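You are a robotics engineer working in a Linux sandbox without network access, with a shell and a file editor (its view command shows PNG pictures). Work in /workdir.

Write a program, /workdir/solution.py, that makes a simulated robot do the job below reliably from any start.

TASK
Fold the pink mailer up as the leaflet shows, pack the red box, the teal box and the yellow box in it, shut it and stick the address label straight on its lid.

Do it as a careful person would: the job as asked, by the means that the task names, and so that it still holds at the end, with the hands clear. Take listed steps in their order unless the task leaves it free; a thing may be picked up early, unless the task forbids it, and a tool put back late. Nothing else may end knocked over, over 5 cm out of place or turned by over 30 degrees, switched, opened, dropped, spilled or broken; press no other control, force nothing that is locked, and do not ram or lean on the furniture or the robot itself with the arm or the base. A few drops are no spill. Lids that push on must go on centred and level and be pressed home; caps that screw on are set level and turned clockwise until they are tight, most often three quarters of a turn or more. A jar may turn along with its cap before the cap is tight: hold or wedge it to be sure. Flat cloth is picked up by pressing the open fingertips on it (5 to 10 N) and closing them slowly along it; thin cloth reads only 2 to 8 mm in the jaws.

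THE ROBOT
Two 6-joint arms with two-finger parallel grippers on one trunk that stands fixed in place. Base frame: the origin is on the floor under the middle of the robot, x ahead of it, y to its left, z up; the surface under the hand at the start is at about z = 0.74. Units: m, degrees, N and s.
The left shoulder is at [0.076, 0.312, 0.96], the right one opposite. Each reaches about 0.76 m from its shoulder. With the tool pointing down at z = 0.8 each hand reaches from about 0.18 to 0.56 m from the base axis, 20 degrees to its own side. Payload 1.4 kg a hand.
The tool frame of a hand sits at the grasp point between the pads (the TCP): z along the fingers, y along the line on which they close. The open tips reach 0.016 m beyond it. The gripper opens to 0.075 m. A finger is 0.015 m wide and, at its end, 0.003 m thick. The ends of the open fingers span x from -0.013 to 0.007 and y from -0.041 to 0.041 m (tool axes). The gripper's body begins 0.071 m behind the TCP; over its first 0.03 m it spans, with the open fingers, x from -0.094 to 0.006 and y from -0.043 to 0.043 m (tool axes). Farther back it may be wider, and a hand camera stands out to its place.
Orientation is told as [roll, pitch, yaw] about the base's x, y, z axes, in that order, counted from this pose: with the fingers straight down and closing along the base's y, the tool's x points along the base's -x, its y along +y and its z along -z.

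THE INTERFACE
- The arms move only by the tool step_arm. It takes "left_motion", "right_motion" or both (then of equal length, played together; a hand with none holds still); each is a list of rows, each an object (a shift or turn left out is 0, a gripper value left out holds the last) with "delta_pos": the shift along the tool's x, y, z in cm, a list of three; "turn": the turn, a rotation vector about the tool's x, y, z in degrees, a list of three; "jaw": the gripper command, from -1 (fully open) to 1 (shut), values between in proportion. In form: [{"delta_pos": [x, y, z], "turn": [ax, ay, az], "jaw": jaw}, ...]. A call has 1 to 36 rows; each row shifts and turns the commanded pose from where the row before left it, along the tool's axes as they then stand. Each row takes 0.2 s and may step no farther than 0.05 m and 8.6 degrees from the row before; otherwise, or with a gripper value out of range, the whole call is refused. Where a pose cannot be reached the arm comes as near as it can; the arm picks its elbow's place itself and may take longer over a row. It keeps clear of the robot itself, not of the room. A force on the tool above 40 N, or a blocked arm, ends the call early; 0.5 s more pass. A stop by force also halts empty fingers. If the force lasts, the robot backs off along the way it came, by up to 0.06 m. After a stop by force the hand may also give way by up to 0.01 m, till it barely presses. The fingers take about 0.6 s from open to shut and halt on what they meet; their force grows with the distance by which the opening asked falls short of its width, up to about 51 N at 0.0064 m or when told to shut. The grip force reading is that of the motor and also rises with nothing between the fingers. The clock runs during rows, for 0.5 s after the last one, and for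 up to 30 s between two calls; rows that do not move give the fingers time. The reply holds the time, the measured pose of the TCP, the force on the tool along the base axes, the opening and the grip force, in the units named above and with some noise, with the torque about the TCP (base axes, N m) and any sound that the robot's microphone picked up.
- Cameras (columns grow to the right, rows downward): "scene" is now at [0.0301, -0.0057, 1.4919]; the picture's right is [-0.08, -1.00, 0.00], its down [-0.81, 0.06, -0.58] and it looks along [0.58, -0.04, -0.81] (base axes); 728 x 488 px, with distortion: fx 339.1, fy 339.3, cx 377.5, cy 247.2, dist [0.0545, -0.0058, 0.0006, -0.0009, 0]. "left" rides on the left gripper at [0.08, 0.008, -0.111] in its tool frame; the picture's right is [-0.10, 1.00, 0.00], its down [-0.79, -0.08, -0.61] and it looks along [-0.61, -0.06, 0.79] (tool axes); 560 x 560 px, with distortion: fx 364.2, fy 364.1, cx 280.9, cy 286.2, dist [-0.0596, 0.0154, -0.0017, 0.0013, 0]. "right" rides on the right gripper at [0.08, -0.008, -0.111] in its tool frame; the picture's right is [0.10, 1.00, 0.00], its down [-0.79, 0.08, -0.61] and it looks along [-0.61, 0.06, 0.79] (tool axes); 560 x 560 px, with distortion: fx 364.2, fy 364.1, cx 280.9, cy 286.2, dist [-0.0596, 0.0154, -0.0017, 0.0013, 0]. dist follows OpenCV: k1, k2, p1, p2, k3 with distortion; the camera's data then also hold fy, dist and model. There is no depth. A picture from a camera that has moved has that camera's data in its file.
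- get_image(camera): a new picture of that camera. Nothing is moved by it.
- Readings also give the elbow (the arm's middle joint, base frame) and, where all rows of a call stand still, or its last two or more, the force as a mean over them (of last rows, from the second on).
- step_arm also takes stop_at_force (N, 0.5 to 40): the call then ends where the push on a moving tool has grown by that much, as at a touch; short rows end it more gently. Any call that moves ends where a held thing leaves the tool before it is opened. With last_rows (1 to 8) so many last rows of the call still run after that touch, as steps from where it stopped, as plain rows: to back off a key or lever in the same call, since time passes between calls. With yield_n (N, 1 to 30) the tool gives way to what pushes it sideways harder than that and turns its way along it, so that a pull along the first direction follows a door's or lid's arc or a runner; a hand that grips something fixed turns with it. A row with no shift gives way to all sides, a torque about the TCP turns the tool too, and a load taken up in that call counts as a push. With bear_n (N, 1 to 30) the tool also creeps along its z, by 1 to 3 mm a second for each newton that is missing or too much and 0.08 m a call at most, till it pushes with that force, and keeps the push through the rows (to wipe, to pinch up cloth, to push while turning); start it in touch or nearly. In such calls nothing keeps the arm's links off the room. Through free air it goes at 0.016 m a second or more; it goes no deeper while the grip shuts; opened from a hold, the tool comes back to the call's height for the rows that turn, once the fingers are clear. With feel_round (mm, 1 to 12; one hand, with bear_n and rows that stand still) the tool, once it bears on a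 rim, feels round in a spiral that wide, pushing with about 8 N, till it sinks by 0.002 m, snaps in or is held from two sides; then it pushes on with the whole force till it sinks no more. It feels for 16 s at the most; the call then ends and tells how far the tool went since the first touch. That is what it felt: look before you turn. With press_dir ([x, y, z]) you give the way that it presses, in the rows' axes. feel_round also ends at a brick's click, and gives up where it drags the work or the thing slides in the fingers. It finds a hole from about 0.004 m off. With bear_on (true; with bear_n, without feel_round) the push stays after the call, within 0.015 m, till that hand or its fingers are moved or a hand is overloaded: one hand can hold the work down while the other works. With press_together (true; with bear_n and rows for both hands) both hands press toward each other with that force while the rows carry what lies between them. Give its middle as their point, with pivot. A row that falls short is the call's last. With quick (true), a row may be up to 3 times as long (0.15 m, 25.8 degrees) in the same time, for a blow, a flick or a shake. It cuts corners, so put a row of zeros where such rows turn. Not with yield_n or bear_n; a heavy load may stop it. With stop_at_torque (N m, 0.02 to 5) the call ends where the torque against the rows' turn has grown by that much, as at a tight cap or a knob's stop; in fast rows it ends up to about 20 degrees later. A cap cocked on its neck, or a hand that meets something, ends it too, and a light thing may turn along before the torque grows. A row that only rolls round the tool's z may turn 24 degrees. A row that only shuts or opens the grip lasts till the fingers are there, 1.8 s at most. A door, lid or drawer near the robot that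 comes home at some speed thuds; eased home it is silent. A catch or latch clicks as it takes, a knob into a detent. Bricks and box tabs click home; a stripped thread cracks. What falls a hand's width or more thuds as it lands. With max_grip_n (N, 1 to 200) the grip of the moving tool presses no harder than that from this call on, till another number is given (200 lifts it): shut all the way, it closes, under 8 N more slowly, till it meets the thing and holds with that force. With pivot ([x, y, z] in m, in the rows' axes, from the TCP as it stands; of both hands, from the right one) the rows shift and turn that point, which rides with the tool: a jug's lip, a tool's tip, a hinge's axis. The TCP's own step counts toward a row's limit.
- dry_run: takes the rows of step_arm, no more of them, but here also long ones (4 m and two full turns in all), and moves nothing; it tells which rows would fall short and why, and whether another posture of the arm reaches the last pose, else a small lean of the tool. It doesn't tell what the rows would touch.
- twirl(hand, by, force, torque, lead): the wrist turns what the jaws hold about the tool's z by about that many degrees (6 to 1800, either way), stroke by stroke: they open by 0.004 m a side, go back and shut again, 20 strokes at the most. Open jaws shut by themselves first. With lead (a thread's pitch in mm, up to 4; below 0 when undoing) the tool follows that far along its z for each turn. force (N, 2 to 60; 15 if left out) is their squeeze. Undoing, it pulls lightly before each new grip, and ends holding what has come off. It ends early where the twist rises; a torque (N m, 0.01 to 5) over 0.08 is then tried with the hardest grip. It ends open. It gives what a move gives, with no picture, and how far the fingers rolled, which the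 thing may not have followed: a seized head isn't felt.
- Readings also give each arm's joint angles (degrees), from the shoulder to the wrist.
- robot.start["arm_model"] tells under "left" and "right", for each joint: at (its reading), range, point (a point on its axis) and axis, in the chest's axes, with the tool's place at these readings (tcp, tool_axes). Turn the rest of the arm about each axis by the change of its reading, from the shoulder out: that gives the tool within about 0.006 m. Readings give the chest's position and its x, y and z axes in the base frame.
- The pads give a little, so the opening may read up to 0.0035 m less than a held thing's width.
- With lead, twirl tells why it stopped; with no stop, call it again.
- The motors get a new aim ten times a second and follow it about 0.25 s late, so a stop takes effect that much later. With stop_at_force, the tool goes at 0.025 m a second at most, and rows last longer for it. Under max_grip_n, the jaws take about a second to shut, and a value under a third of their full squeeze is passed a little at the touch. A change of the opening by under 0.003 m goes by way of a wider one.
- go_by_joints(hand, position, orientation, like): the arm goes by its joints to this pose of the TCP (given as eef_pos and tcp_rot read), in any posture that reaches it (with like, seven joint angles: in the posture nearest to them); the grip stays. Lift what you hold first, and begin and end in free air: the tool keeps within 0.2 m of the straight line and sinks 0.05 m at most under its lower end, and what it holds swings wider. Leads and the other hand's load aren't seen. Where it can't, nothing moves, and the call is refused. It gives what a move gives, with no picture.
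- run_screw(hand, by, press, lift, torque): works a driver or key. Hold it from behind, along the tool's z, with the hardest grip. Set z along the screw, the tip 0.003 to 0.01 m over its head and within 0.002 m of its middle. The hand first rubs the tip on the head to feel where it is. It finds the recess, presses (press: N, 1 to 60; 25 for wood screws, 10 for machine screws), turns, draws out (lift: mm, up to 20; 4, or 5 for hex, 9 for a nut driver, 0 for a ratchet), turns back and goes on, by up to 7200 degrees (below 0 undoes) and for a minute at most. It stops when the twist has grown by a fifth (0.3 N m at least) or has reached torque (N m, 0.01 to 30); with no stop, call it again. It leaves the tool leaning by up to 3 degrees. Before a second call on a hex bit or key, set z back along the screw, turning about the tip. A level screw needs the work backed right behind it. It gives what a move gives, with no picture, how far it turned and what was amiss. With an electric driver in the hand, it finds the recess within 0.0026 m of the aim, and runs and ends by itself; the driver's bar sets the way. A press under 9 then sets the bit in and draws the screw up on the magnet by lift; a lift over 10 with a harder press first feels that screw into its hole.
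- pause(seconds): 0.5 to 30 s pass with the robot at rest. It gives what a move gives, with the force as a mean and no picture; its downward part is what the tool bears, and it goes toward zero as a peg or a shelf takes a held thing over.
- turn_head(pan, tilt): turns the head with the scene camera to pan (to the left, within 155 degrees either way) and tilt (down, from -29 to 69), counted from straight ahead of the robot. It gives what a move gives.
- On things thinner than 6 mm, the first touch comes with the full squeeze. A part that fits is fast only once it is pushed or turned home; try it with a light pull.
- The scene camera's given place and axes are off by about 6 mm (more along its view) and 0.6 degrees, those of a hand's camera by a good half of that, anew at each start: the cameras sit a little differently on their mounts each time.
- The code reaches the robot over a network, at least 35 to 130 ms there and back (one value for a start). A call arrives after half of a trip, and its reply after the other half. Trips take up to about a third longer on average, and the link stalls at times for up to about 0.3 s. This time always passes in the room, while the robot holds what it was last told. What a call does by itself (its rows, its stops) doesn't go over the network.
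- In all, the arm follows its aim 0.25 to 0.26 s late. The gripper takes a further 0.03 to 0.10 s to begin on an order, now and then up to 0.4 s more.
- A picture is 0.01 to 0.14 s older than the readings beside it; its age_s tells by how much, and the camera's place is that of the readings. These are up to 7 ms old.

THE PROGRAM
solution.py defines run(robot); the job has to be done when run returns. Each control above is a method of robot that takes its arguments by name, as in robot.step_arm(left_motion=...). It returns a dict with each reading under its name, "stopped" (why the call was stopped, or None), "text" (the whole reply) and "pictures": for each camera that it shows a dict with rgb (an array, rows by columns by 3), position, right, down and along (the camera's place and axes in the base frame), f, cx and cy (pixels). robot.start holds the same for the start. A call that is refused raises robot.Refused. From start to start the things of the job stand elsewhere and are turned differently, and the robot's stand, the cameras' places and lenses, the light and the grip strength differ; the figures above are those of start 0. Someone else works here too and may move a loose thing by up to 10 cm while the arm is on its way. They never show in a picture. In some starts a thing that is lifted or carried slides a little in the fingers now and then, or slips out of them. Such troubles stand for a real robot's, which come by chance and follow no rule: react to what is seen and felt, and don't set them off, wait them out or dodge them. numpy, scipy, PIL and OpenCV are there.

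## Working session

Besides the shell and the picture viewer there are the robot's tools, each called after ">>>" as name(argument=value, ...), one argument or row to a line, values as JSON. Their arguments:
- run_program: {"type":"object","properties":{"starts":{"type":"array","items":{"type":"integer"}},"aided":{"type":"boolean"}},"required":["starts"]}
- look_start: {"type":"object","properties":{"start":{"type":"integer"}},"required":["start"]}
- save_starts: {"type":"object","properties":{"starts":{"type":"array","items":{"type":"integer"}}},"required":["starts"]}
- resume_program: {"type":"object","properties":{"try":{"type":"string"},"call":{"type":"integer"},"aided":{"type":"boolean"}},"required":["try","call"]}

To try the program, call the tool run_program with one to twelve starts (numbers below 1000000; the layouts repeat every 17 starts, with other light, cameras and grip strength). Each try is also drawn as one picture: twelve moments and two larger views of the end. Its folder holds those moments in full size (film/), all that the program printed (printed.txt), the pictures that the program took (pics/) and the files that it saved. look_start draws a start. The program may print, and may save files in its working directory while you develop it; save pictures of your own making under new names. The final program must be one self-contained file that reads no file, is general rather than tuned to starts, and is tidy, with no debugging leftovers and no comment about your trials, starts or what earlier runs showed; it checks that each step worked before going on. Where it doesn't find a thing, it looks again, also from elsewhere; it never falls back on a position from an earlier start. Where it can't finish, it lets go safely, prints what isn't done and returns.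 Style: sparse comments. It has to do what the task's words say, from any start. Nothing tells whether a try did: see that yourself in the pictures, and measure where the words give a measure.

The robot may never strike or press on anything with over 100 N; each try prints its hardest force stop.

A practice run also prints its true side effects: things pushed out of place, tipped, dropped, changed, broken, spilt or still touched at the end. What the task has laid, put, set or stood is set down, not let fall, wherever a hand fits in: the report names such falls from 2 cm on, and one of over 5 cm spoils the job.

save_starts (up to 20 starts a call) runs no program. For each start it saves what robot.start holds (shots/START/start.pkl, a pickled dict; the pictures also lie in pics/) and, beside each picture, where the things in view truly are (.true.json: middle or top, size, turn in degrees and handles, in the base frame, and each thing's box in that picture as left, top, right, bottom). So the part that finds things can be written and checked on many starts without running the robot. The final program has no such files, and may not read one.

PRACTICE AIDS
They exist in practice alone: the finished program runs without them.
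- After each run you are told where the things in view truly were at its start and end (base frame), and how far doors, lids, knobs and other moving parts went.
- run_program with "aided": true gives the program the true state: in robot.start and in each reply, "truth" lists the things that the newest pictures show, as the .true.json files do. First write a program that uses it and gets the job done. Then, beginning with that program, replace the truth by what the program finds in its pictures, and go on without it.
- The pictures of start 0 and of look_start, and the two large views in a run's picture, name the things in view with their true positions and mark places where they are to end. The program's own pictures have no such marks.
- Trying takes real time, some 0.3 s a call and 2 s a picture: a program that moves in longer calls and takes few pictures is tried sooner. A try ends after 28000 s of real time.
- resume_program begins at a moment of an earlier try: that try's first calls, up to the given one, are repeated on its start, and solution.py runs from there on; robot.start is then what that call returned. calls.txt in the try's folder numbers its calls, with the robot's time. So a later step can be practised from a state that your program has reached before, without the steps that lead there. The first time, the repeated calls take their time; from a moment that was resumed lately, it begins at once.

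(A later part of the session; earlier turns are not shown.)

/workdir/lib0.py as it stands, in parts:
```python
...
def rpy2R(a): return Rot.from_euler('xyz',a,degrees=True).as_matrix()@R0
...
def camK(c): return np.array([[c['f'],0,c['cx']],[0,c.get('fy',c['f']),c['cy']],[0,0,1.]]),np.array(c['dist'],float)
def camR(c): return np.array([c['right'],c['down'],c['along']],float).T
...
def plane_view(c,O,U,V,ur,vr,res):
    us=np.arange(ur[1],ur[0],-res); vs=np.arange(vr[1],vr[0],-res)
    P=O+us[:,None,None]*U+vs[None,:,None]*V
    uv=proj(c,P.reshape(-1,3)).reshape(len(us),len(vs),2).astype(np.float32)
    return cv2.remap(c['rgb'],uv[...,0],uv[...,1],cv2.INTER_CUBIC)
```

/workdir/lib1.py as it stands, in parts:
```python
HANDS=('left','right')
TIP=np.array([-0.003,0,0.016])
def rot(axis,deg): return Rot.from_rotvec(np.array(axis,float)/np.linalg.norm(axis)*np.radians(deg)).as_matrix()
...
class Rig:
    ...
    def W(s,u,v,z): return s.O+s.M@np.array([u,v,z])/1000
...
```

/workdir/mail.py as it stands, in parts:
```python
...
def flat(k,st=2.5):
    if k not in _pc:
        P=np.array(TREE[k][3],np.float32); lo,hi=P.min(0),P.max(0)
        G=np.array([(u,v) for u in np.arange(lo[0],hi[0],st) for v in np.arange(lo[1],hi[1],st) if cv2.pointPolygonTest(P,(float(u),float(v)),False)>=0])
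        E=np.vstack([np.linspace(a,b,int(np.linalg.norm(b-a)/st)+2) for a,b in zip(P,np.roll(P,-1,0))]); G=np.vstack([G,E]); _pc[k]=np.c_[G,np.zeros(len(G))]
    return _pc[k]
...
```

View /workdir/tmp/a.png

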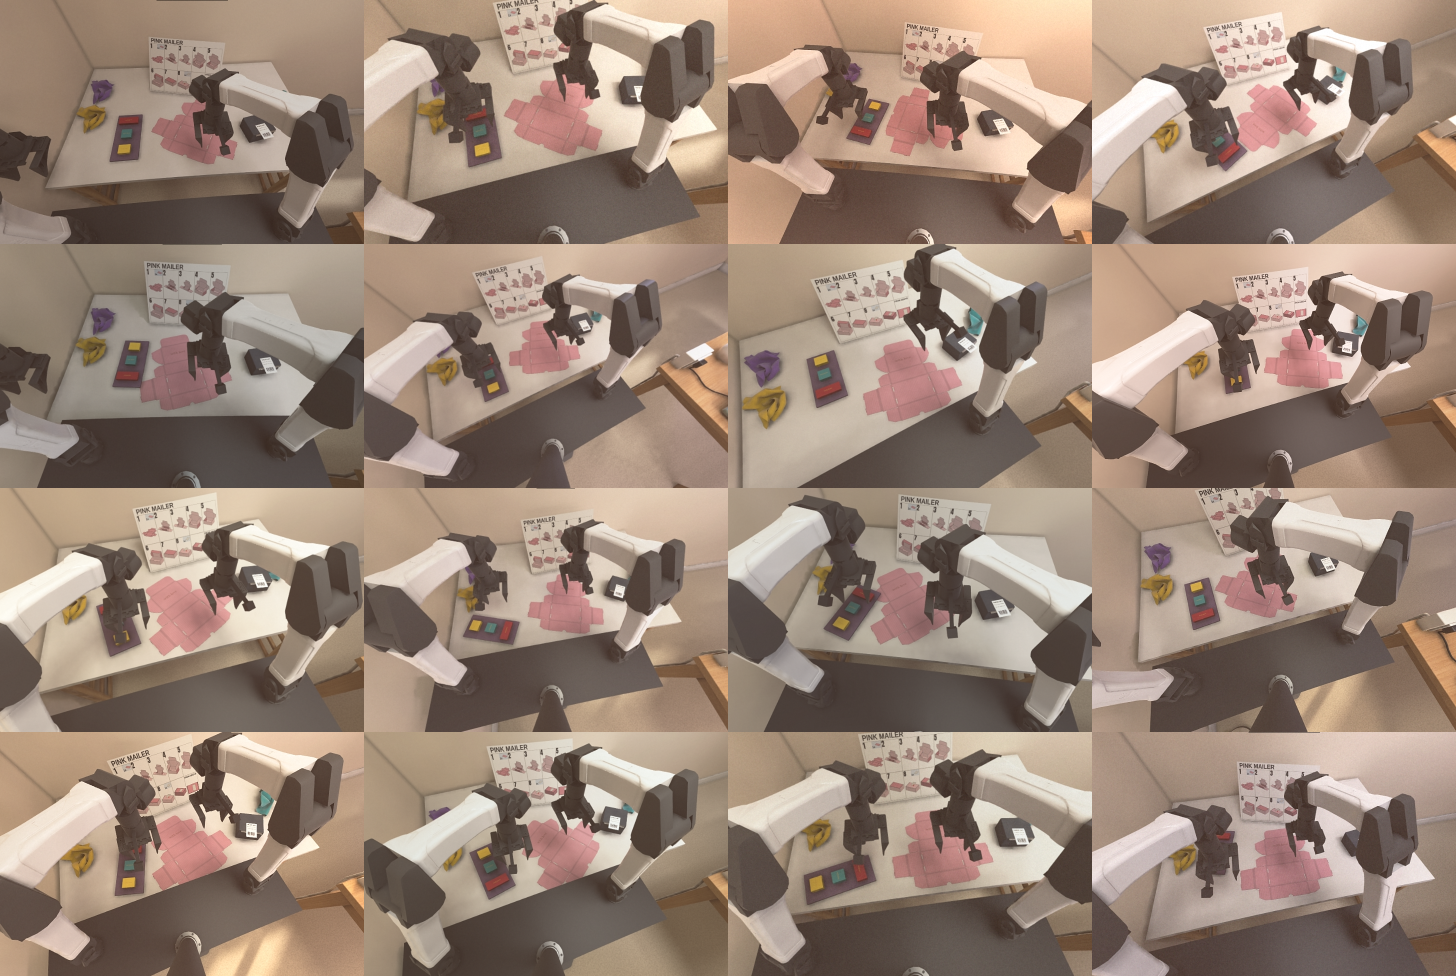

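View /workdir/tmp/b.png

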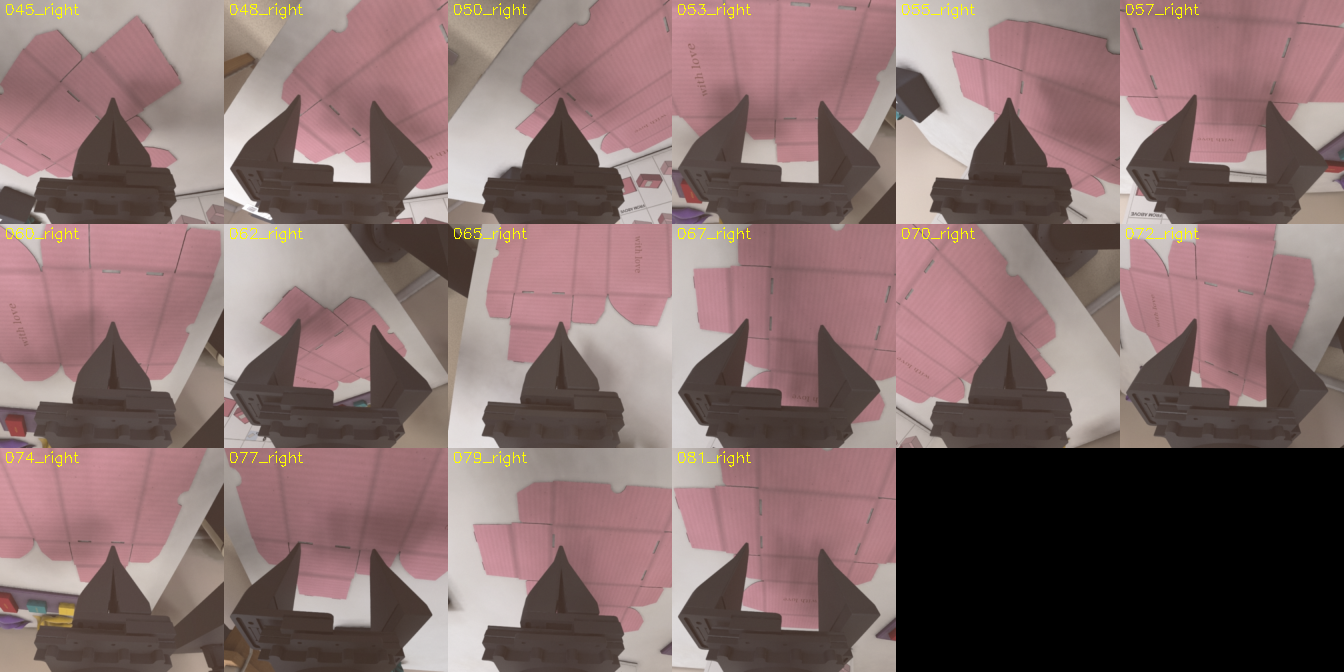

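```bash
cd /workdir; python3 - <<'E'
from lib0 import *
log=pickle.load(open('runs/037_start15/log.pkl','rb'))
print(log[1][1].keys(), log[1][2])
print(log[0][3]['pink mailer'])
s=pickle.load(open('shots/15/start.pkl','rb')); print(s['arm_model']['right'])
c=[e for e in log if e[0]=='right'][14][1]
a=np.radians(-92+90); U=np.array([np.cos(a),np.sin(a),0]); V=np.array([-np.sin(a),np.cos(a),0])
c=log[0][1]; im=plane_view(c,np.array([0.394,-0.113,0.7416]),U,V,(-0.14,0.3),(-0.24,0.24),0.0005)
cv2.imwrite('tmp/a.png',im[:,:,::-1])
E
```

```text
dict_keys(['position', 'right', 'down', 'along', 'f', 'cx', 'cy', 'fy', 'dist', 'model', 'age_s', 'rgb']) {'left_eef_pos': [0.3663, 0.0397, 0.8406], 'left_tcp_rot': [-0.6, -0.6, -0.1], 'left_wrist_force': [-1.6, 1.5, 0.7], 'left_torque': [-0.05, 0.03, 0.0], 'left_grip_width': 0.0, 'left_grasp_force': 39.4, 'left_joint angles': [36.6, 41.0, 0.0, 80.8, 57.4, 89.9, 36.5], 'left_elbow': [0.2151, 0.1852, 1.1589], "left joints allow a turn about the tool's z of": [160.0, -80.0]}
{'name': 'pink mailer', 'centre': [0.394, -0.113, 0.741], 'size': [0.181, 0.112, 0.002], 'yaw': -92.0, 'tilt': 0, 'foot_top_z': [0.74, 0.742]}
{'at': [20.82, 20.28, 0.0, 85.73, 72.82, 89.24, 20.74], 'range': [[-148.0, 173.0], [-88.0, 118.0], [0.0, 0.0], [2.0, 175.0], [-88.0, 88.0], [2.0, 178.0], [-118.0, 118.0]], 'point': [[0.06, -0.3, -0.0409], [0.0787, -0.2929, 0.0], [0.0787, -0.2929, 0.0], [0.1642, -0.2604, 0.2476], [0.3998, -0.1708, 0.2378], [0.4381, -0.1562, 0.1646], [0.4017, -0.1696, 0.1285]], 'axis': [[0.0, 0.0, 1.0], [-0.3554, 0.9347, 0.0], [0.0, 0.0, 0.0], [-0.3554, 0.9347, 0.0], [-0.3554, 0.9347, 0.0], [-0.9345, -0.3553, -0.0205], [0.0145, 0.0197, -0.9997]], 'slides': [False, False, False, False, False, False, False], 'tcp': [0.3596, -0.167, -0.0031], 'tool_axes':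 [[-0.9999, -0.0013, -0.0145], [-0.0016, 0.9998, 0.0197], [0.0145, 0.0197, -0.9997]]}
```

View /workdir/tmp/a.png

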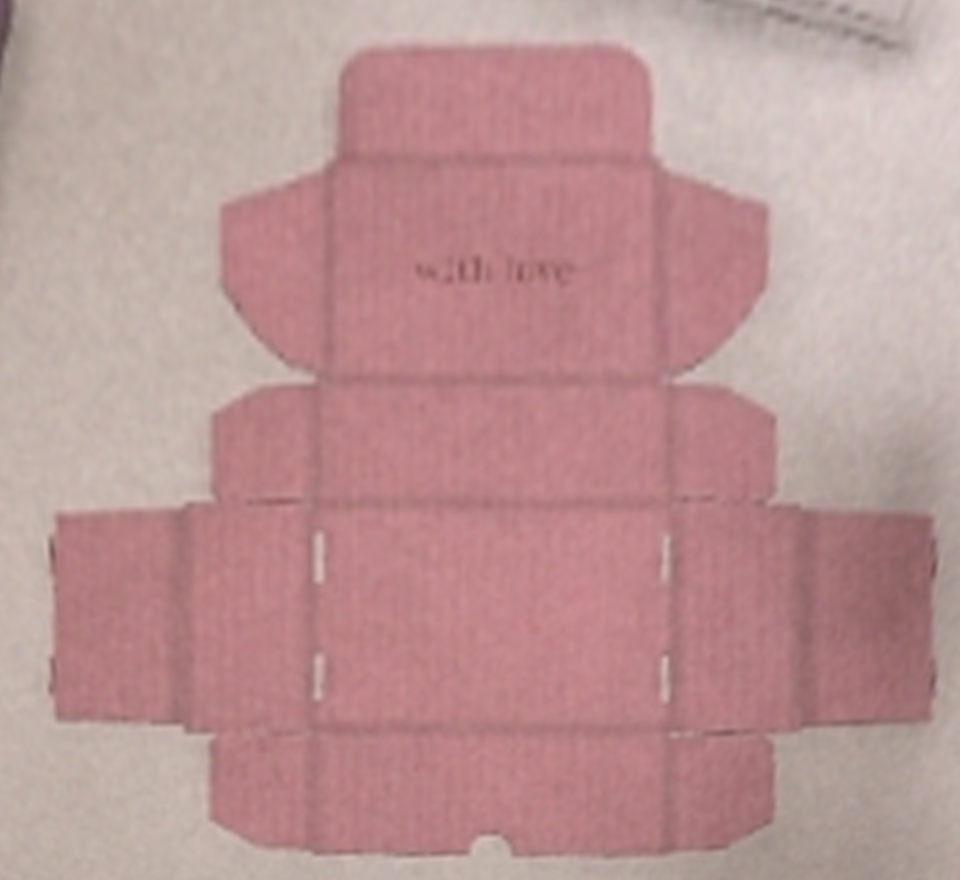

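```bash
cd /workdir; cat > vis.py <<'E'
def rect(u0,u1,v0,v1): return [(u0,v0),(u1,v0),(u1,v1),(u0,v1)]
def both(P): return P+[(u,-v) for u,v in P[::-1]]
# panel: parent, a point of its crease, the crease's direction, outline (mm, flat blank)
PANELS={'base':(None,(0,0),(0,1),rect(-56,56,-90.7,90.7)),
 'front':('base',(-56,0),(0,1),both([(-56,88.5),(-117.5,88.5),(-117.5,10),(-110.5,7),(-107.5,1)])),
 'back':('base',(56,0),(0,-1),rect(56,118,-88.5,88.5)),
 'lid':('back',(118,0),(0,-1),rect(118,227.3,-82.7,82.7)),
 'flap':('lid',(227.3,0),(0,-1),both([(227.3,78),(265,78),(274,75.5),(281,69),(283.5,60)]))}
for n,s in (('L',1),('R',-1)):
    ear=[(57.5,88.5),(115.5,88.5),(115.5,113),(100,138.5),(57.5,138.5)]
    for k,parent,v,P in (('fear','front',88.5,[(-u,v) for u,v in ear]),('bear','back',88.5,ear),('outer','base',90.7,rect(-57,57,90.7,152.8)),
            ('top',n+'outer',152.8,rect(-54,54,152.8,157.5)),('inner',n+'top',157.5,[(-53,157.5),(53,157.5),(51,218.5),(-51,218.5)]),
            ('wing','lid',82.7,[(120,82.7),(222,82.7),(203,136),(165,136),(149,126),(136,113.5),(126,99)])):
        PANELS[n+k]=(parent,(0,s*v),(s,0),[(u,s*w) for u,w in P])
NAMES=list(PANELS)
def rim_samples():
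    out=[]
    for i,(_,_,_,P) in enumerate(PANELS.values()):
        P=np.array(P,float)
        for a,b in zip(P,np.roll(P,-1,0)):
            L=np.linalg.norm(b-a); n=int(L/5)
            out+=[[i,*(a+(b-a)*(k+0.5)/n),0,*((b-a)/L),0] for k in range(n)]
    out=np.array(out); return out[:,0].astype(int),out[:,1:4]/1000,out[:,4:]
RIM_PANEL,RIM,RIM_DIR=rim_samples()
def turn(axis,deg):
    return cv2.Rodrigues(np.array(axis,float)*np.radians(deg))[0]
def frames(S):
    F={}
    for k,(parent,h,ax,_) in PANELS.items():
        if parent is None:
            F[k]=(turn([0,0,1],S['a'])@turn([0,1,0],S.get('pitch',0)),np.array([S['x'],S['y'],TABLE+0.0008+S.get('z',0)])); continue
        R,t=F[parent]; a=S.get(k,0)
        if a:
            Q=turn([*ax,0],a); h=np.array([*h,0])/1000; R,t=R@Q,t+R@(h-Q@h)
        F[k]=(R,t)
    return F
def outline(F,k):
    P=np.array(PANELS[k][3],float)/1000; return P@F[k][0][:,:2].T+F[k][1]
def rim(S):
    F=frames(S); R=np.array([F[k][0] for k in NAMES])[RIM_PANEL]; t=np.array([F[k][1] for k in NAMES])[RIM_PANEL]
    return np.einsum('nij,nj->ni',R,RIM)+t,np.einsum('nij,nj->ni',R,RIM_DIR)
class View:
    """a picture; its camera is turned by w about pivot and shifted by d to put right where it really was"""
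    def __init__(s,c,pivot=None):
        s.c=c; s.rgb=c['rgb']; s.K,s.D=camK(c); s.R=camR(c); s.p=np.array(c['position'],float)
        s.pivot=s.p if pivot is None else pivot
        s.log=np.log(cv2.GaussianBlur(s.rgb.astype(np.float32),(0,0),0.7)+3)
        s.red=s.log[...,0]-s.log[...,1]; s.hidden=np.zeros(s.red.shape,np.uint8)
    def moved(s,e):
        Q=turn(e[3:],1); return Q@s.R,s.pivot+Q@(s.p-s.pivot)+e[:3]
    def correct(s,e): s.R,s.p=s.moved(e); s.pivot=s.pivot+e[:3]
    def proj(s,P,e=None):
        R,p=(s.R,s.p) if e is None else s.moved(e)
        X=(np.reshape(P,(-1,3))-p)@R; z=np.maximum(X[:,2],0.01); x,y=X[:,0]/z,X[:,1]/z; r=np.minimum(x*x+y*y,2.2); D=s.D; k=1+D[0]*r+D[1]*r*r+D[4]*r**3
        return np.c_[s.K[0,0]*(x*k+2*D[2]*x*y+D[3]*(r+2*x*x))+s.K[0,2],s.K[1,1]*(y*k+D[2]*(r+2*y*y)+2*D[3]*x*y)+s.K[1,2]]
    def at(s,img,uv):
        uv=np.asarray(uv,np.float32); flat=uv.reshape(-1,1,2) if uv.ndim==2 else uv
        return cv2.remap(img,flat[...,0],flat[...,1],cv2.INTER_LINEAR,borderMode=cv2.BORDER_REPLICATE).reshape(uv.shape[:-1]+img.shape[2:])
    def inside(s,uv,m=3): return (uv[...,0]>m)&(uv[...,1]>m)&(uv[...,0]<s.red.shape[1]-m-1)&(uv[...,1]<s.red.shape[0]-m-1)
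    def fill(s,polys,e=None):
        m=np.zeros(s.red.shape,np.uint8)
        for P in polys:
            Q=np.linspace(P,np.roll(P,-1,0),6,endpoint=False).transpose(1,0,2)
            cv2.fillPoly(m,[np.round(np.clip(s.proj(Q,e),-4000,4000)*8).astype(np.int32)],255,shift=3)
        return m
def silhouette(v,S,e):
    P,T=rim(S); uv=v.proj(P,e); t=v.proj(P+T*0.001,e)-uv; n=t[:,::-1]*[1,-1]/(np.linalg.norm(t,axis=1)[:,None]+1e-9)
    F=frames(S); m=v.fill([outline(F,k) for k in NAMES],e)
    a,b=[np.max([v.at(m,uv+n*d*k) for k in (2.5,5)],0)>127 for d in (1,-1)]
    n[a]*=-1; ok=(a!=b)&v.inside(uv)&(v.at(v.hidden,uv)==0)&((P-v.p)@v.R[:,2]>0.03)
    i=np.flatnonzero(ok); return i,uv[i],n[i]
def find_edges(v,uv,n,reach):
    """how far along n the picture changes from pink to something bright that is not pink"""
    w=3; t=np.arange(-reach-w,reach+w+1.); Q=uv[:,None]+n[:,None]*t[:,None]
    red=v.at(v.red,Q); lum=v.at(v.log[...,0],Q); seen=v.inside(Q,1)&(v.at(v.hidden,Q)==0)
    c=slice(w,-w); i,o=slice(0,-2*w),slice(2*w,None)
    step=red[:,i]-red[:,o]; slope=red[:,w-1:-w-1]-red[:,w+1:len(t)-w+1]
    ok=(step>0.11)&(lum[:,o]>lum[:,i]-0.3)&(lum[:,i]>lum[:,o]-0.75)&seen[:,i]&seen[:,o]
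    score=np.where(ok,slope,0)*np.exp(-0.5*(t[c]/(0.8*reach))**2); k=score.argmax(1); r=np.arange(len(k))
    l,m,h=slope[r,np.maximum(k-1,0)],slope[r,k],slope[r,np.minimum(k+1,slope.shape[1]-1)]
    return t[c][k]+np.clip((l-h)/(2*np.minimum(l-2*m+h,-1e-6)),-0.5,0.5),score[r,k]>0.01
def track(v,S,free,cam=None,reaches=(24,16,10,6,4,3)):
    """fits the named values of S (free: name -> how far it may be off) and the camera's error to the mailer's silhouette"""
    keys=list(free); sig=np.array([free[k] for k in keys]+list(cam if cam is not None else [])); x=np.zeros(len(sig)); nk=len(keys)
    state=lambda x:({**S,**{k:S.get(k,0)+d for k,d in zip(keys,x*sig)}},(x*sig)[nk:] if cam is not None else None)
    for reach in reaches:
        i,uv,n=silhouette(v,*state(x))
        if len(i)<12: return S,np.zeros(6),0,0
        d,ok=find_edges(v,uv,n,reach); total=len(i); i,n=i[ok],n[ok]; goal=uv[ok]+n*d[ok,None]
        if len(i)<12: return S,np.zeros(6),0,0
        def miss(x):
            T,e=state(x); return ((v.proj(rim(T)[0][i],e)-goal)*n).sum(1)
        r=miss(x); J=np.array([miss(x+0.01*u)-r for u in np.eye(len(x))]).T/0.01; dx=np.zeros(len(x))
        for scale in (0.5,0.3,0.2,0.2):
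            scale=max(scale*reach,0.8); w=1/(1+((r+J@dx)/scale)**2)**2/(1.5+0.4*scale)**2
            dx=-np.linalg.solve(J.T@(J*w[:,None])+np.eye(len(x)),J.T@(w*r)+x)
        x=x+dx
    good=(abs(miss(x))<1.5).sum(); T,e=state(x); v.last=(i,goal,miss(x))
    return T,e,good,good/total
E
cat > tv.py <<'E'
from lib0 import *
TABLE=0.74
exec(open('/workdir/lib1.py').read()); exec(open('/workdir/vis.py').read())
def draw(v,S,e=None,sc=1):
    im=cv2.resize(v.rgb[:,:,::-1].copy(),None,fx=sc,fy=sc,interpolation=cv2.INTER_CUBIC)
    for p in v.proj(rim(S)[0],e): cv2.circle(im,tuple(np.clip((p+.5)*sc,-9999,9999).astype(int).tolist()),1,(255,80,0),-1)
    if hasattr(v,'last'):
        for p,r in zip(*v.last[1:]): cv2.circle(im,tuple(((p+.5)*sc).astype(int).tolist()),1,(0,255,0) if abs(r)<1.5 else (0,0,255),-1)
    return im
def sheet(ims,cols,sc=1,path='/workdir/tmp/a.png'):
    ims=[cv2.resize(i,None,fx=sc,fy=sc,interpolation=cv2.INTER_AREA) for i in ims]
    while len(ims)%cols: ims.append(np.zeros_like(ims[0]))
    cv2.imwrite(path,np.vstack([np.hstack(ims[k:k+cols]) for k in range(0,len(ims),cols)]))
E
cat > t.py <<'E'
from tv import *
import time
out={}
for run in ('037_start15','037_start11'):
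    log=pickle.load(open(f'runs/{run}/log.pkl','rb')); m=log[0][3]['pink mailer']; S=dict(x=m['centre'][0],y=m['centre'][1],a=m['yaw']+90); ims=[]
    v=View(log[0][1]); T,e,n,f=track(v,S,dict(x=.02,y=.02,a=5)); print(run,'scene',{k:round(T[k]-S[k],4) for k in S},n,f)
    for h,c,r,_,cmd in log[1:]:
        p=np.array(r[h+'_eef_pos']); R=rpy2R(r[h+'_tcp_rot']); v=View(c,p+R@TIP); t=time.time()
        T,e,n,f=track(v,S,{},[.01]*3+[4]*3,(48,36,24,16,10,6,4,3)); q=np.array(r[h+'_joint angles'])[[0,1,3,4,5,6]]
        b=p[:2]-[0.06,0.3 if h=='left' else -0.3]; A=rot([0,0,1],q[0]*(1 if h=='right' else -1))
        print(h[0],np.round(q).astype(int),'d',np.round(e[:3]@A*1000,1),'w',np.round(e[3:]@A,1),n,round(f,2),'cmd',np.round((p-cmd[0])@A*1000).astype(int))
        ims.append(draw(v,T,e)); out.setdefault(run,[]).append((h,q,p,R,e,n,f))
    sheet(ims[::4],4,0.6,f'tmp/{"a" if "15" in run else "b"}.png')
pickle.dump(out,open('tmp/cal.pkl','wb'))
E
time python3 t.py
```

```text
037_start15 scene {'x': np.float64(-0.0083), 'y': np.float64(-0.0063), 'a': np.float64(-0.1446)} 294 1.0
l [37 41 81 57 90 36] d [ 9.7  4.6 -1.6] w [ 0.4 -0.4 -0.1] 92 0.47 cmd [1 2 3]
l [ 47  31 118 -13  84  94] d [-0.7 12.2 -4.4] w [ 1.3 -0.3 -0.2] 114 0.61 cmd [0 0 3]
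l [29 57 52 63 76 30] d [ 8.   1.  -0.4] w [ 1.1 -0.4 -0.3] 108 0.64 cmd [ 0 -4  5]
l [ 62  32 112  16 131 -35] d [ 7.  -2.9 -3.1] w [0.4 0.8 0. ] 149 0.48 cmd [-2 -1 -6]
l [53 59 50 71 90  8] d [ 9.9  1.1 -6. ] w [ 0.8 -0.3 -0.5] 118 0.6 cmd [ 1 -1  5]
l [41 59 56 52 86 41] d [ 8.2  4.7 -5.4] w [ 1.3 -0.4 -0.3] 76 0.51 cmd [-4  0 -9]
l [ 52  48  76  58  89 -37] d [ 8.6 -5.2 -3.5] w [ 1.4  0.6 -0.1] 66 0.42 cmd [-4 -2 -7]
l [ 66  64  61  78 128 -15] d [  9.1  -0.6 -10.1] w [0.2 0.3 0.3] 99 0.58 cmd [ 1 -1  2]
l [ 48  52  63  67  90 -41] d [ 8.5 -7.9 -5. ] w [ 0.9  0.2 -0.5] 103 0.52 cmd [ -7  -1 -11]
l [ 31  56  70  77  51 -23] d [10.3 -6.7 -5.7] w [ 0.8 -1.4 -0.3] 144 0.77 cmd [ 0 -1  5]
l [ 47  51  67  72 118   4] d [ 9.7  4.2 -1.3] w [-1.9 -0.4  0.5] 44 0.22 cmd [ 0 -1  2]
l [ 42  36 108  -3  67  50] d [ 6.   8.5 -3.2] w [ 1.1 -0.7 -0.3] 126 0.64 cmd [ 0  2 -4]
l [14 50 85 44 46 15] d [ 8.   0.5 -2.7] w [ 0.4 -1.2 -0.1] 169 0.66 cmd [-2  1  2]
l [42 55 63 76 93 42] d [11.   5.3 -4.1] w [-0.  -0.6 -0. ] 97 0.6 cmd [-1 -1  4]
l [ 44  36 100  18 102  87] d [0.5 7.9 0. ] w [1.3 0.3 0.3] 103 0.74 cmd [-4  0 -7]
l [56 55 49 75 90 12] d [12.1  2.3 -6.7] w [ 1.1 -0.3 -0. ] 109 0.52 cmd [0 2 4]
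r [43 53 63 62 90 88] d [-11.2 -19.3  -6.1] w [-0.2  5.7 -4. ] 144 0.55 cmd [3 0 5]
r [ 23  22 116  44  90  68] d [-4.6 -7.  -2.7] w [-0.8  5.5 -4. ] 88 0.55 cmd [-1  2 -2]
r [ 21  -2 138  31  91  66] d [-4.7 -5.5 -7.2] w [ 0.5  5.5 -3.9] 127 0.77 cmd [-2  2 -2]
r [ 33  47  70  62  89 -57] d [-12.8 -17.8  -2.4] w [ 0.1  5.6 -4.2] 93 0.64 cmd [1 0 3]
r [ 39  26 113  45 119  40] d [ -8.2 -12.6  -1.5] w [-0.2  3.7 -3.9] 115 0.54 cmd [ 3  0 -4]
r [ 32  32 100  34  94  31] d [-11.4 -12.6  -8.8] w [ 0.6  5.3 -3.5] 93 0.58 cmd [-4  0  2]
r [ 28  37  89  53  90 -62] d [ -9.4 -12.9  -1.6] w [-0.2  5.7 -3.8] 114 0.61 cmd [3 4 1]
r [ -2   0 131  43  77 -47] d [-6.1 -1.9 -1.7] w [ 0.5  6.4 -3.7] 139 0.45 cmd [ 0  1 -1]
r [-22  50  84  71  52  59] d [9.3 8.8 8.5] w [-0.8  7.6 -3. ] 113 0.77 cmd [ 0 -1  3]
r [20 54 63 79 90 21] d [-3.8 -7.3  5.7] w [-1.6  5.2 -4.3] 92 0.47 cmd [-2  1 -2]
r [44 32 92 56 90  0] d [-15.8 -17.6  -3.2] w [-0.2  5.  -4.2] 111 0.67 cmd [-2  0 -4]
r [ 43   6 138  15 110 -51] d [-14.3 -15.9 -12.4] w [ 1.2  4.6 -3.2] 155 0.61 cmd [-1  3 -3]
r [ 35  26 101  41  80 -54] d [-16.9 -18.   -7. ] w [ 0.4  6.3 -3.6] 102 0.77 cmd [1 0 2]
r [ 16  28 105  46  90 106] d [-1.8 -5.4 -3.4] w [-0.9  4.7 -3.5] 100 0.75 cmd [3 1 1]
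r [ 22  23 109  48  90  23] d [-5.5 -8.   0.8] w [-0.3  5.3 -4.4] 124 0.51 cmd [ 0 -2 -3]
r [23 31 93 54 90 23] d [-5.9 -9.3 -0.5] w [-0.4  5.3 -4.4] 109 0.53 cmd [ 1 -3  1]
037_start11 scene {'x': np.float64(0.0055), 'y': np.float64(0.0002), 'a': np.float64(0.0047)} 291 0.9931740614334471
l [43 74 34 80 61 41] d [16.4 -1.3  2.4] w [ 0.2 -4.   0.6] 54 0.42 cmd [-1  3 -1]
l [ 21  38  86  57  90 -24] d [ 2.6 -7.6  1.2] w [ 1.7 -3.5  1.1] 102 0.42 cmd [-1 -3 -4]
l [ 41  57  50  73  90 -48] d [  4.  -10.6  -1.2] w [ 1.8 -3.8  1.4] 122 0.65 cmd [2 0 3]
l [44 44 74 53 80 45] d [ 4.4 -3.4 -1.2] w [ 2.5 -3.1  1.6] 122 0.54 cmd [-2  3 -7]
l [ 28  24 131 -14  71  79] d [-2.6 -4.7  5.3] w [ 1.1 -3.2  2.1] 120 0.59 cmd [-1 -1 -7]
l [ 38  27 123  -5 119 -61] d [ -1.9 -10.6  11.6] w [ 0.5 -4.2  1.7] 129 0.62 cmd [-1  1 -4]
l [ 38  33 101  47  91  83] d [ 2.  -2.8  0.4] w [ 1.8 -3.8  1. ] 83 0.56 cmd [-3  1 -4]
l [ 48  39  89  51 104 -41] d [  6.3 -11.1   0.4] w [ 1.7 -4.2  1.3] 91 0.44 cmd [-1  0 -6]
l [ 36  43  78  58  91 -10] d [ 4.9 -8.8 -1.5] w [ 2.2 -4.3  1.2] 161 0.65 cmd [1 0 3]
l [49 44 75 62 90 94] d [ 2.9 -2.5 -2.1] w [ 2.6 -3.7  1.2] 133 0.53 cmd [-3  5 -6]
l [29 53 64 50 84 30] d [ 1.8 -6.4  0.3] w [ 2.1 -3.9  1.7] 98 0.69 cmd [-4  1  3]
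l [ 32  42  85  53  89 -58] d [ 3.  -9.1  0.9] w [ 1.6 -3.8  1.4] 85 0.36 cmd [-2  0 -6]
l [ 55  51  65  63  89 -35] d [ 7.7 -7.8 -0.4] w [ 1.8 -3.4  0.8] 94 0.8 cmd [2 1 3]
l [ 44  45  83  57 119  44] d [ 5.6 -8.6  0. ] w [ 2.5 -4.7  0.6] 122 0.71 cmd [ 3 -2  0]
l [ 45  48  93  45 134 -42] d [  2.4 -12.    1.4] w [ 1.8 -4.8  0.7] 154 0.88 cmd [-2  0 -6]
l [ 32  48  65  66  91 -58] d [  2.3 -11.2   1.3] w [ 1.8 -3.8  1.3] 178 0.63 cmd [2 0 5]
r [40 39 82 58 90 40] d [ 5.   3.4 -1.4] w [-1.9 -3.1  1.7] 190 0.71 cmd [-2  0  5]
r [51 52 64 75 99  8] d [ 9.1  5.2 -5. ] w [-1.8 -2.7  1.8] 102 0.5 cmd [1 1 3]
r [34 41 88 52 90 78] d [ 3.2  4.8 -0.6] w [-2.  -2.9  2.1] 87 0.47 cmd [-2  1 -6]
r [ 21  22 106  50  76 -69] d [6.2 4.5 1.1] w [-1.6 -3.4  2. ] 140 0.6 cmd [ 2  1 -2]
r [ 10  41  86  39  64 -32] d [1.2 3.7 2. ] w [-1.7 -3.4  1.8] 184 0.81 cmd [-4  1  3]
r [ 48  67  39  60 117  -1] d [1.9 6.4 3.5] w [-1.9 -2.3  1.9] 106 0.8 cmd [ 3 -3  6]
r [16 54 81 74 55  7] d [ 1.9  1.4 -9.9] w [-0.9 -4.8  2.3] 146 0.68 cmd [ 5 -1  1]
r [40 39 86 54 89 85] d [3.4 4.  0.3] w [-2.  -2.7  1.7] 123 0.48 cmd [1 0 9]
r [ 47  19 112  36  97  91] d [4.1 4.5 2.4] w [-2.3 -2.6  1.4] 197 0.67 cmd [0 0 0]
r [ 13   4 161 -27  72  65] d [-0.7  1.3  6.4] w [-1.9 -3.7  0.7] 196 0.89 cmd [ 6 -1  5]
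r [ 54  50  69  72 117  57] d [ 8.2  5.  -2.4] w [-1.7 -2.6  1.6] 184 0.7 cmd [0 0 4]
r [39 53 61 52 95 39] d [0.9 5.2 2.1] w [-2.  -2.8  2. ] 105 0.72 cmd [-4  2  8]
r [ 38  54  62  65  90 -51] d [ 2.4  4.5 -1. ] w [-1.7 -3.1  1.5] 84 0.62 cmd [ 0 -1 -7]
r [  8  49  71  71  81 -82] d [ 6.   4.7 -0.3] w [-1.1 -3.6  2.1] 118 0.43 cmd [ 1 -3  4]
r [ 58  28 106  30 115 -36] d [6.6 7.3 4.3] w [-2.  -2.1  1.4] 140 0.81 cmd [-4  2 -1]
r [ 43  53  55  60  81 -46] d [1.9 7.2 1.7] w [-2.2 -3.3  1.5] 108 0.89 cmd [-1  0  6]
real	0m3.236s
user	0m3.248s
sys	0m0.159s
```

View /workdir/tmp/a.png

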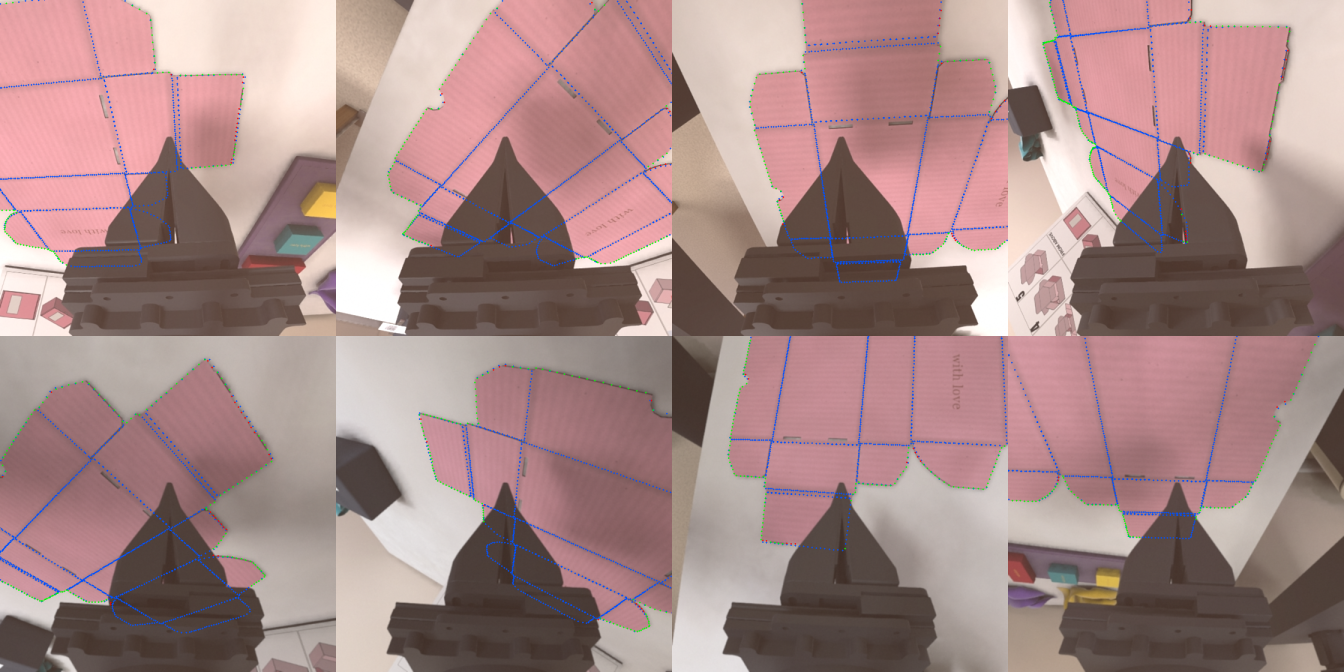

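```bash
cd /workdir; cat > t.py <<'E'
from tv import *
acc={}
for run in ('037_start15','037_start11'):
    log=pickle.load(open(f'runs/{run}/log.pkl','rb')); m=log[0][3]['pink mailer']; S=dict(x=m['centre'][0],y=m['centre'][1],a=m['yaw']+90)
    for h,c,r,_,cmd in log[1:]:
        p=np.array(r[h+'_eef_pos']); R=rpy2R(r[h+'_tcp_rot']); v=View(c,p+R@TIP)
        T,e,n,f=track(v,S,{},[.01]*3+[4]*3,(48,36,24,16,10,6,6)); v.correct(e)
        i,goal,res=v.last; K,D=v.K,v.D; d=np.c_[cv2.undistortPoints(goal.reshape(-1,1,2),K,D).reshape(-1,2),np.ones(len(goal))]@v.R.T
        P=v.p+d*((0.7408-v.p[2])/d[:,2])[:,None]; P=(P-[S['x'],S['y'],0])@rot([0,0,1],S['a'])
        for k,q,dd in zip(i,P,d):
            if -dd[2]/np.linalg.norm(dd)>0.7: acc.setdefault(k,[]).append(q[:2]*1000)
for k in sorted(acc):
    if len(acc[k])<4 or RIM[k,1]<0: continue
    nrm=np.array([RIM_DIR[k,1],-RIM_DIR[k,0]]); o=np.median((np.array(acc[k])-RIM[k,:2]*1000)@nrm)
    if k%2==0 or abs(o)>0.9: print(NAMES[RIM_PANEL[k]],np.round(RIM[k,:2]*1000,1),np.round(o*nrm,1),len(acc[k]),end=' | ')
E
python3 t.py; cat > t2.py <<'E'
from tv import *
out=pickle.load(open('tmp/cal.pkl','rb'))
def axes(h,q,p,R):
    s=1 if h=='right' else -1; q=np.radians(q); a=s*q[0]; Z=np.array([0,0,1.]); u=np.array([np.cos(a),np.sin(a),0]); n=np.array([-np.sin(a),np.cos(a),0]); b=np.array([0.06,-0.3*s,0.96])
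    p2=b+0.02*u; p3=p2+0.264*(np.sin(q[1])*u+np.cos(q[1])*Z); W=p-R@[0.044,0,0.1662]; ph=q[1]+q[2]+q[3]-np.pi/2
    d=np.cos(ph)*u-np.sin(ph)*Z; a5=np.sin(ph)*u+np.cos(ph)*Z
    return [(b,Z),(p2,n),(p3,n),(W-0.0741*d,n),(W,a5),(W,R[:,2])],u,b
for run,L in out.items():
  for H in HANDS:
    for variant in ('q+t','q+t+cam','q+t+cam+grav','q+cam+grav','q+t+base+cam+grav'):
        A=[];Y=[];W=[]
        for h,q,p,R,e,n,f in L:
            if h!=H or f<0.4: continue
            t=p+R@TIP; ax,u,b=axes(h,q,p,R); cols=[np.r_[np.cross(w,t-o)*np.pi/180*1000,w]*2.5 for o,w in ax]
            if '+t' in variant: cols+=[np.r_[x,0,0,0]*20 for x in np.eye(3)]
            if 'base' in variant: cols+=[np.r_[np.cross(w,t-b)*np.pi/180*1000,w]*2 for w in np.eye(3)[:2]]
            if 'cam' in variant: cols+=[np.r_[x,0,0,0]*3 for x in R.T]+[np.r_[np.cross(w,R@[-.083,0,.127])*np.pi/180*1000,w]*0.4 for w in R.T]
            if 'grav' in variant: cols+=[cols[k]*((t*0.4+ax[4][0]*0.6-ax[k][0])@u)/0.3*0.5 for k in (1,2,3)]
            A.append(np.array(cols).T); Y.append(np.r_[e[:3]*1000,e[3:]]); W.append([1,1,.7,2.5,2.5,2.5])
        A=np.vstack(A);Y=np.hstack(Y);W=np.hstack(W); Aw=A*W[:,None]/1.5; x=np.linalg.solve(Aw.T@Aw+np.eye(A.shape[1]),Aw.T@(Y*W/1.5))
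        print(run,H,variant,'rms',np.round((Y-A@x).reshape(-1,6).std(0),2),'q',np.round(x[:6]*2.5,1),np.round(x[6:],1))
E
echo; python3 t2.py
```

```text
front [-117.5   85.9] [0.1 0. ] 19 | front [-117.5   75.4] [-0. -0.] 19 | front [-117.5   65. ] [-0. -0.] 22 | front [-117.5   54.5] [-0. -0.] 23 | front [-117.5   44. ] [-0. -0.] 23 | front [-117.5   33.6] [0. 0.] 26 | front [-117.5   23.1] [0. 0.] 28 | front [-117.5   12.6] [0.1 0. ] 26 | front [-109.    4.] [1.  0.5] 29 | Lfear [-115.5   97.7] [ 0.1 -0. ] 18 | Lfear [-115.5  109.9] [ 0.9 -0. ] 16 | Lfear [-110.8  120.6] [ 0.4 -0.2] 14 | Lfear [-104.6  130.8] [-0.  0.] 15 | Lfear [-97.3 138.5] [-0.   0.1] 16 | Lfear [-86.7 138.5] [-0.   0.1] 16 | Lfear [-76.1 138.5] [-0.   0.2] 17 | Lfear [-65.5 138.5] [-0.   0.2] 20 | Lfear [-60.2 138.5] [ 0.  -1.4] 20 | Lbear [115.5  97.7] [ 0.1 -0. ] 5 | Lbear [115.5 109.9] [-0.7  0. ] 6 | Lbear [110.8 120.6] [-0.2 -0.1] 7 | Lbear [104.6 130.8] [0.2 0.1] 8 | Lbear [ 97.3 138.5] [0.  0.4] 6 | Lbear [ 86.7 138.5] [0.  0.5] 6 | Lbear [ 76.1 138.5] [0.  0.2] 10 | Lbear [ 65.5 138.5] [0.  0.5] 11 | Louter [ 57. 145.] [ 0.1 -0. ] 10 | Louter [ 54.4 152.8] [-0.  -1.3] 4 | Louter [-54.4 152.8] [-0. -1.] 9 | Louter [-57.  150.2] [0.1 0. ] 18 | Louter [-57.  139.9] [-0. -0.] 18 | Linner [ 52.8 165.1] [0.6 0. ] 10 | Linner [ 52.4 175.3] [0.6 0. ] 10 | Linner [ 52.1 185.5] [0.4 0. ] 7 | Linner [ 51.8 195.6] [0.1 0. ] 8 | Linner [ 51.4 205.8] [-0. -0.] 8 | Linner [ 51.1 216. ] [-0.3 -0. ] 8 | Linner [ 48.4 218.5] [-0.  -1.7] 7 | Linner [ 43.4 218.5] [-0.  -1.7] 7 | Linner [ 33.2 218.5] [0.  0.1] 8 | Linner [ 23.  218.5] [0.  0.1] 7 | Linner [ 17.8 218.5] [-0.  -1.5] 7 | Linner [ 12.8 218.5] [-0.  -1.7] 9 | Linner [  7.6 218.5] [-0.  -1.6] 9 | Linner [  2.5 218.5] [-0.  -1.8] 9 | Linner [ -2.5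 218.5] [-0.  -1.7] 11 | Linner [ -7.6 218.5] [-0.  -1.8] 9 | Linner [-12.8 218.5] [-0.  -1.8] 9 | Linner [-17.8 218.5] [-0.  -1.5] 9 | Linner [-28.  218.5] [0. 0.] 10 | Linner [-38.2 218.5] [-0.  -0.1] 10 | Linner [-43.3 218.5] [-0.  -1.7] 10 | Linner [-48.4 218.5] [-0.  -1.8] 10 | Linner [-51.2 210.9] [ 0. -0.] 10 | Linner [-51.6 200.7] [-0.  0.] 11 | Linner [-51.9 190.5] [-0.3  0. ] 13 | Linner [-52.2 180.4] [-0.3  0. ] 15 | Linner [-52.6 170.2] [-0.4  0. ] 16 | Linner [-52.9 160. ] [-0.6  0. ] 18 | Lwing [138.2 115.6] [ 0.1 -0.1] 4 | Lwing [131.  106.2] [-1.   0.7] 4 | Lwing [127.7 101.4] [-1.   0.7] 5 | Lwing [125.   96.3] [-1.6  0.6] 5 | Lwing [123.   90.8] [-1.6  0.6] 5 | 
037_start15 left q+t rms [3.85 4.87 2.7  0.41 0.27 0.29] q [ 1.2  1.3  0.6 -2.3  0.3  1.4] [-0.1 -0.5  0.4]
037_start15 left q+t+cam rms [1.28 1.42 2.02 0.42 0.28 0.33] q [ 0.5 -0.6  1.4 -1.   0.5  0.8] [-0.  -0.3 -0.2 -2.8 -0.6 -0.3 -0.1 -0.3  0.2]
037_start15 left q+t+cam+grav rms [1.04 1.43 1.89 0.36 0.28 0.32] q [ 0.6 -0.9  0.5 -1.   0.6  0.9] [-0.1 -0.3 -0.1 -2.8 -0.7 -0.   0.2  0.   0.3  0.3  0.7  0.7]
037_start15 left q+cam+grav rms [1.23 1.49 1.83 0.39 0.42 0.32] q [-0.1 -0.1 -0.3 -0.8  0.7  0.3] [-2.9 -0.6  0.2  0.4 -0.   0.2  0.2  0.7  1. ]
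037_start15 left q+t+base+cam+grav rms [1.12 1.2  1.23 0.33 0.3  0.23] q [ 0.5 -0.5  0.7 -0.9 -0.   0.7] [-0.1 -0.3 -0.1  0.2 -0.5 -2.9 -0.4 -0.1  0.6 -0.1  0.1  0.5  0.3  0.6]
037_start15 right q+t rms [1.35 2.95 1.71 0.28 0.32 0.3 ] q [ 0.1 -0.5  1.3  4.8 -0.   4.1] [ 1.2 -0.2 -0.1]
037_start15 right q+t+cam rms [1.13 2.04 1.53 0.26 0.31 0.31] q [ 0.1 -0.1  1.   4.7 -0.1  3.9] [ 1.2 -0.2 -0.2  1.   0.1 -1.  -0.1 -0.5  0.2]
037_start15 right q+t+cam+grav rms [1.03 1.78 1.51 0.28 0.32 0.31] q [-0.1 -1.2  0.3  4.9 -0.1  3.8] [ 1.2 -0.1 -0.2  1.   0.  -0.8 -0.1 -0.3  0.2  0.5  0.9  0.5]
037_start15 right q+cam+grav rms [2.91 4.8  1.66 0.56 0.66 0.33] q [-1.9  3.9 -7.2  7.8 -0.1  2.1] [ 1.1  0.2  3.   0.3  0.2  0.1 -0.9  2.1  3.2]
037_start15 right q+t+base+cam+grav rms [0.9  1.68 1.12 0.3  0.29 0.27] q [-0.   0.3  0.3  5.   0.5  3.9] [ 1.2 -0.1 -0.3 -0.2 -0.6  0.9 -0.1 -1.1 -0.2 -0.3  0.3  0.2  0.4  0.5]
037_start11 left q+t rms [3.11 2.95 2.73 0.57 0.37 0.18] q [ 0.1 -3.6  3.1 -3.3  1.8 -1.1] [-0.4 -0.5 -0.6]
037_start11 left q+t+cam rms [2.53 1.48 3.09 0.56 0.36 0.17] q [ 0.1 -3.4  2.9 -3.   1.7 -1. ] [-0.5 -0.4 -0.7 -0.9 -0.  -0.5 -0.1 -0.7 -0.1]
037_start11 left q+t+cam+grav rms [2.35 1.33 2.56 0.55 0.43 0.18] q [ 0.3 -5.4  2.4 -3.1  1.6 -0.8] [-0.5 -0.5 -0.7 -1.  -0.1 -0.4 -0.2 -0.7 -0.   0.8  1.2 -0.6]
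037_start11 left q+cam+grav rms [3.21 1.91 2.37 0.78 0.39 0.23] q [-1.4 -2.2  2.9 -5.3  1.8 -2.4] [-0.6 -0.3 -0.7  0.2 -1.  -0.1 -0.1  1.7 -1.2]
037_start11 left q+t+base+cam+grav rms [2.12 1.24 2.57 0.57 0.44 0.26] q [ 0.5 -4.1  1.9 -2.8  0.9 -0.7] [-0.6 -0.5 -0.8 -0.  -0.7 -1.  -0.1 -0.6 -0.2 -0.7 -0.   0.7  1.2 -0.4]
037_start11 right q+t rms [2.06 2.14 1.61 0.23 0.27 0.29] q [ 0.7 -0.6 -0.1 -2.2 -1.5 -1.2] [-0.4 -0.  -0.2]
037_start11 right q+t+cam rms [1.77 2.1  1.44 0.23 0.26 0.31] q [ 0.6 -0.5 -0.  -2.1 -1.5 -1.3] [-0.4 -0.  -0.2 -0.1  0.3 -0.3  0.3 -0.7 -0.2]
037_start11 right q+t+cam+grav rms [1.12 1.58 1.33 0.26 0.19 0.32] q [ 0.7 -1.9 -0.8 -2.3 -1.6 -1.2] [-0.4 -0.  -0.2 -0.2  0.2  0.3  0.2 -0.5 -0.1  0.7  1.   1.4]
037_start11 right q+cam+grav rms [1.31 2.28 1.96 0.28 0.26 0.33] q [ 1.3 -2.9  1.3 -3.5 -1.6 -0.7] [ 0.3  0.3 -0.1  0.3 -0.9 -0.1  0.9  1.1  0.8]
037_start11 right q+t+base+cam+grav rms [1.09 1.28 0.89 0.29 0.19 0.26] q [ 0.6 -0.1 -1.1 -2.1 -1.1 -1.2] [-0.5 -0.  -0.3  0.2 -0.8 -0.3  0.  -0.1 -0.1 -0.2 -0.1  0.5  0.8  1.4]
```

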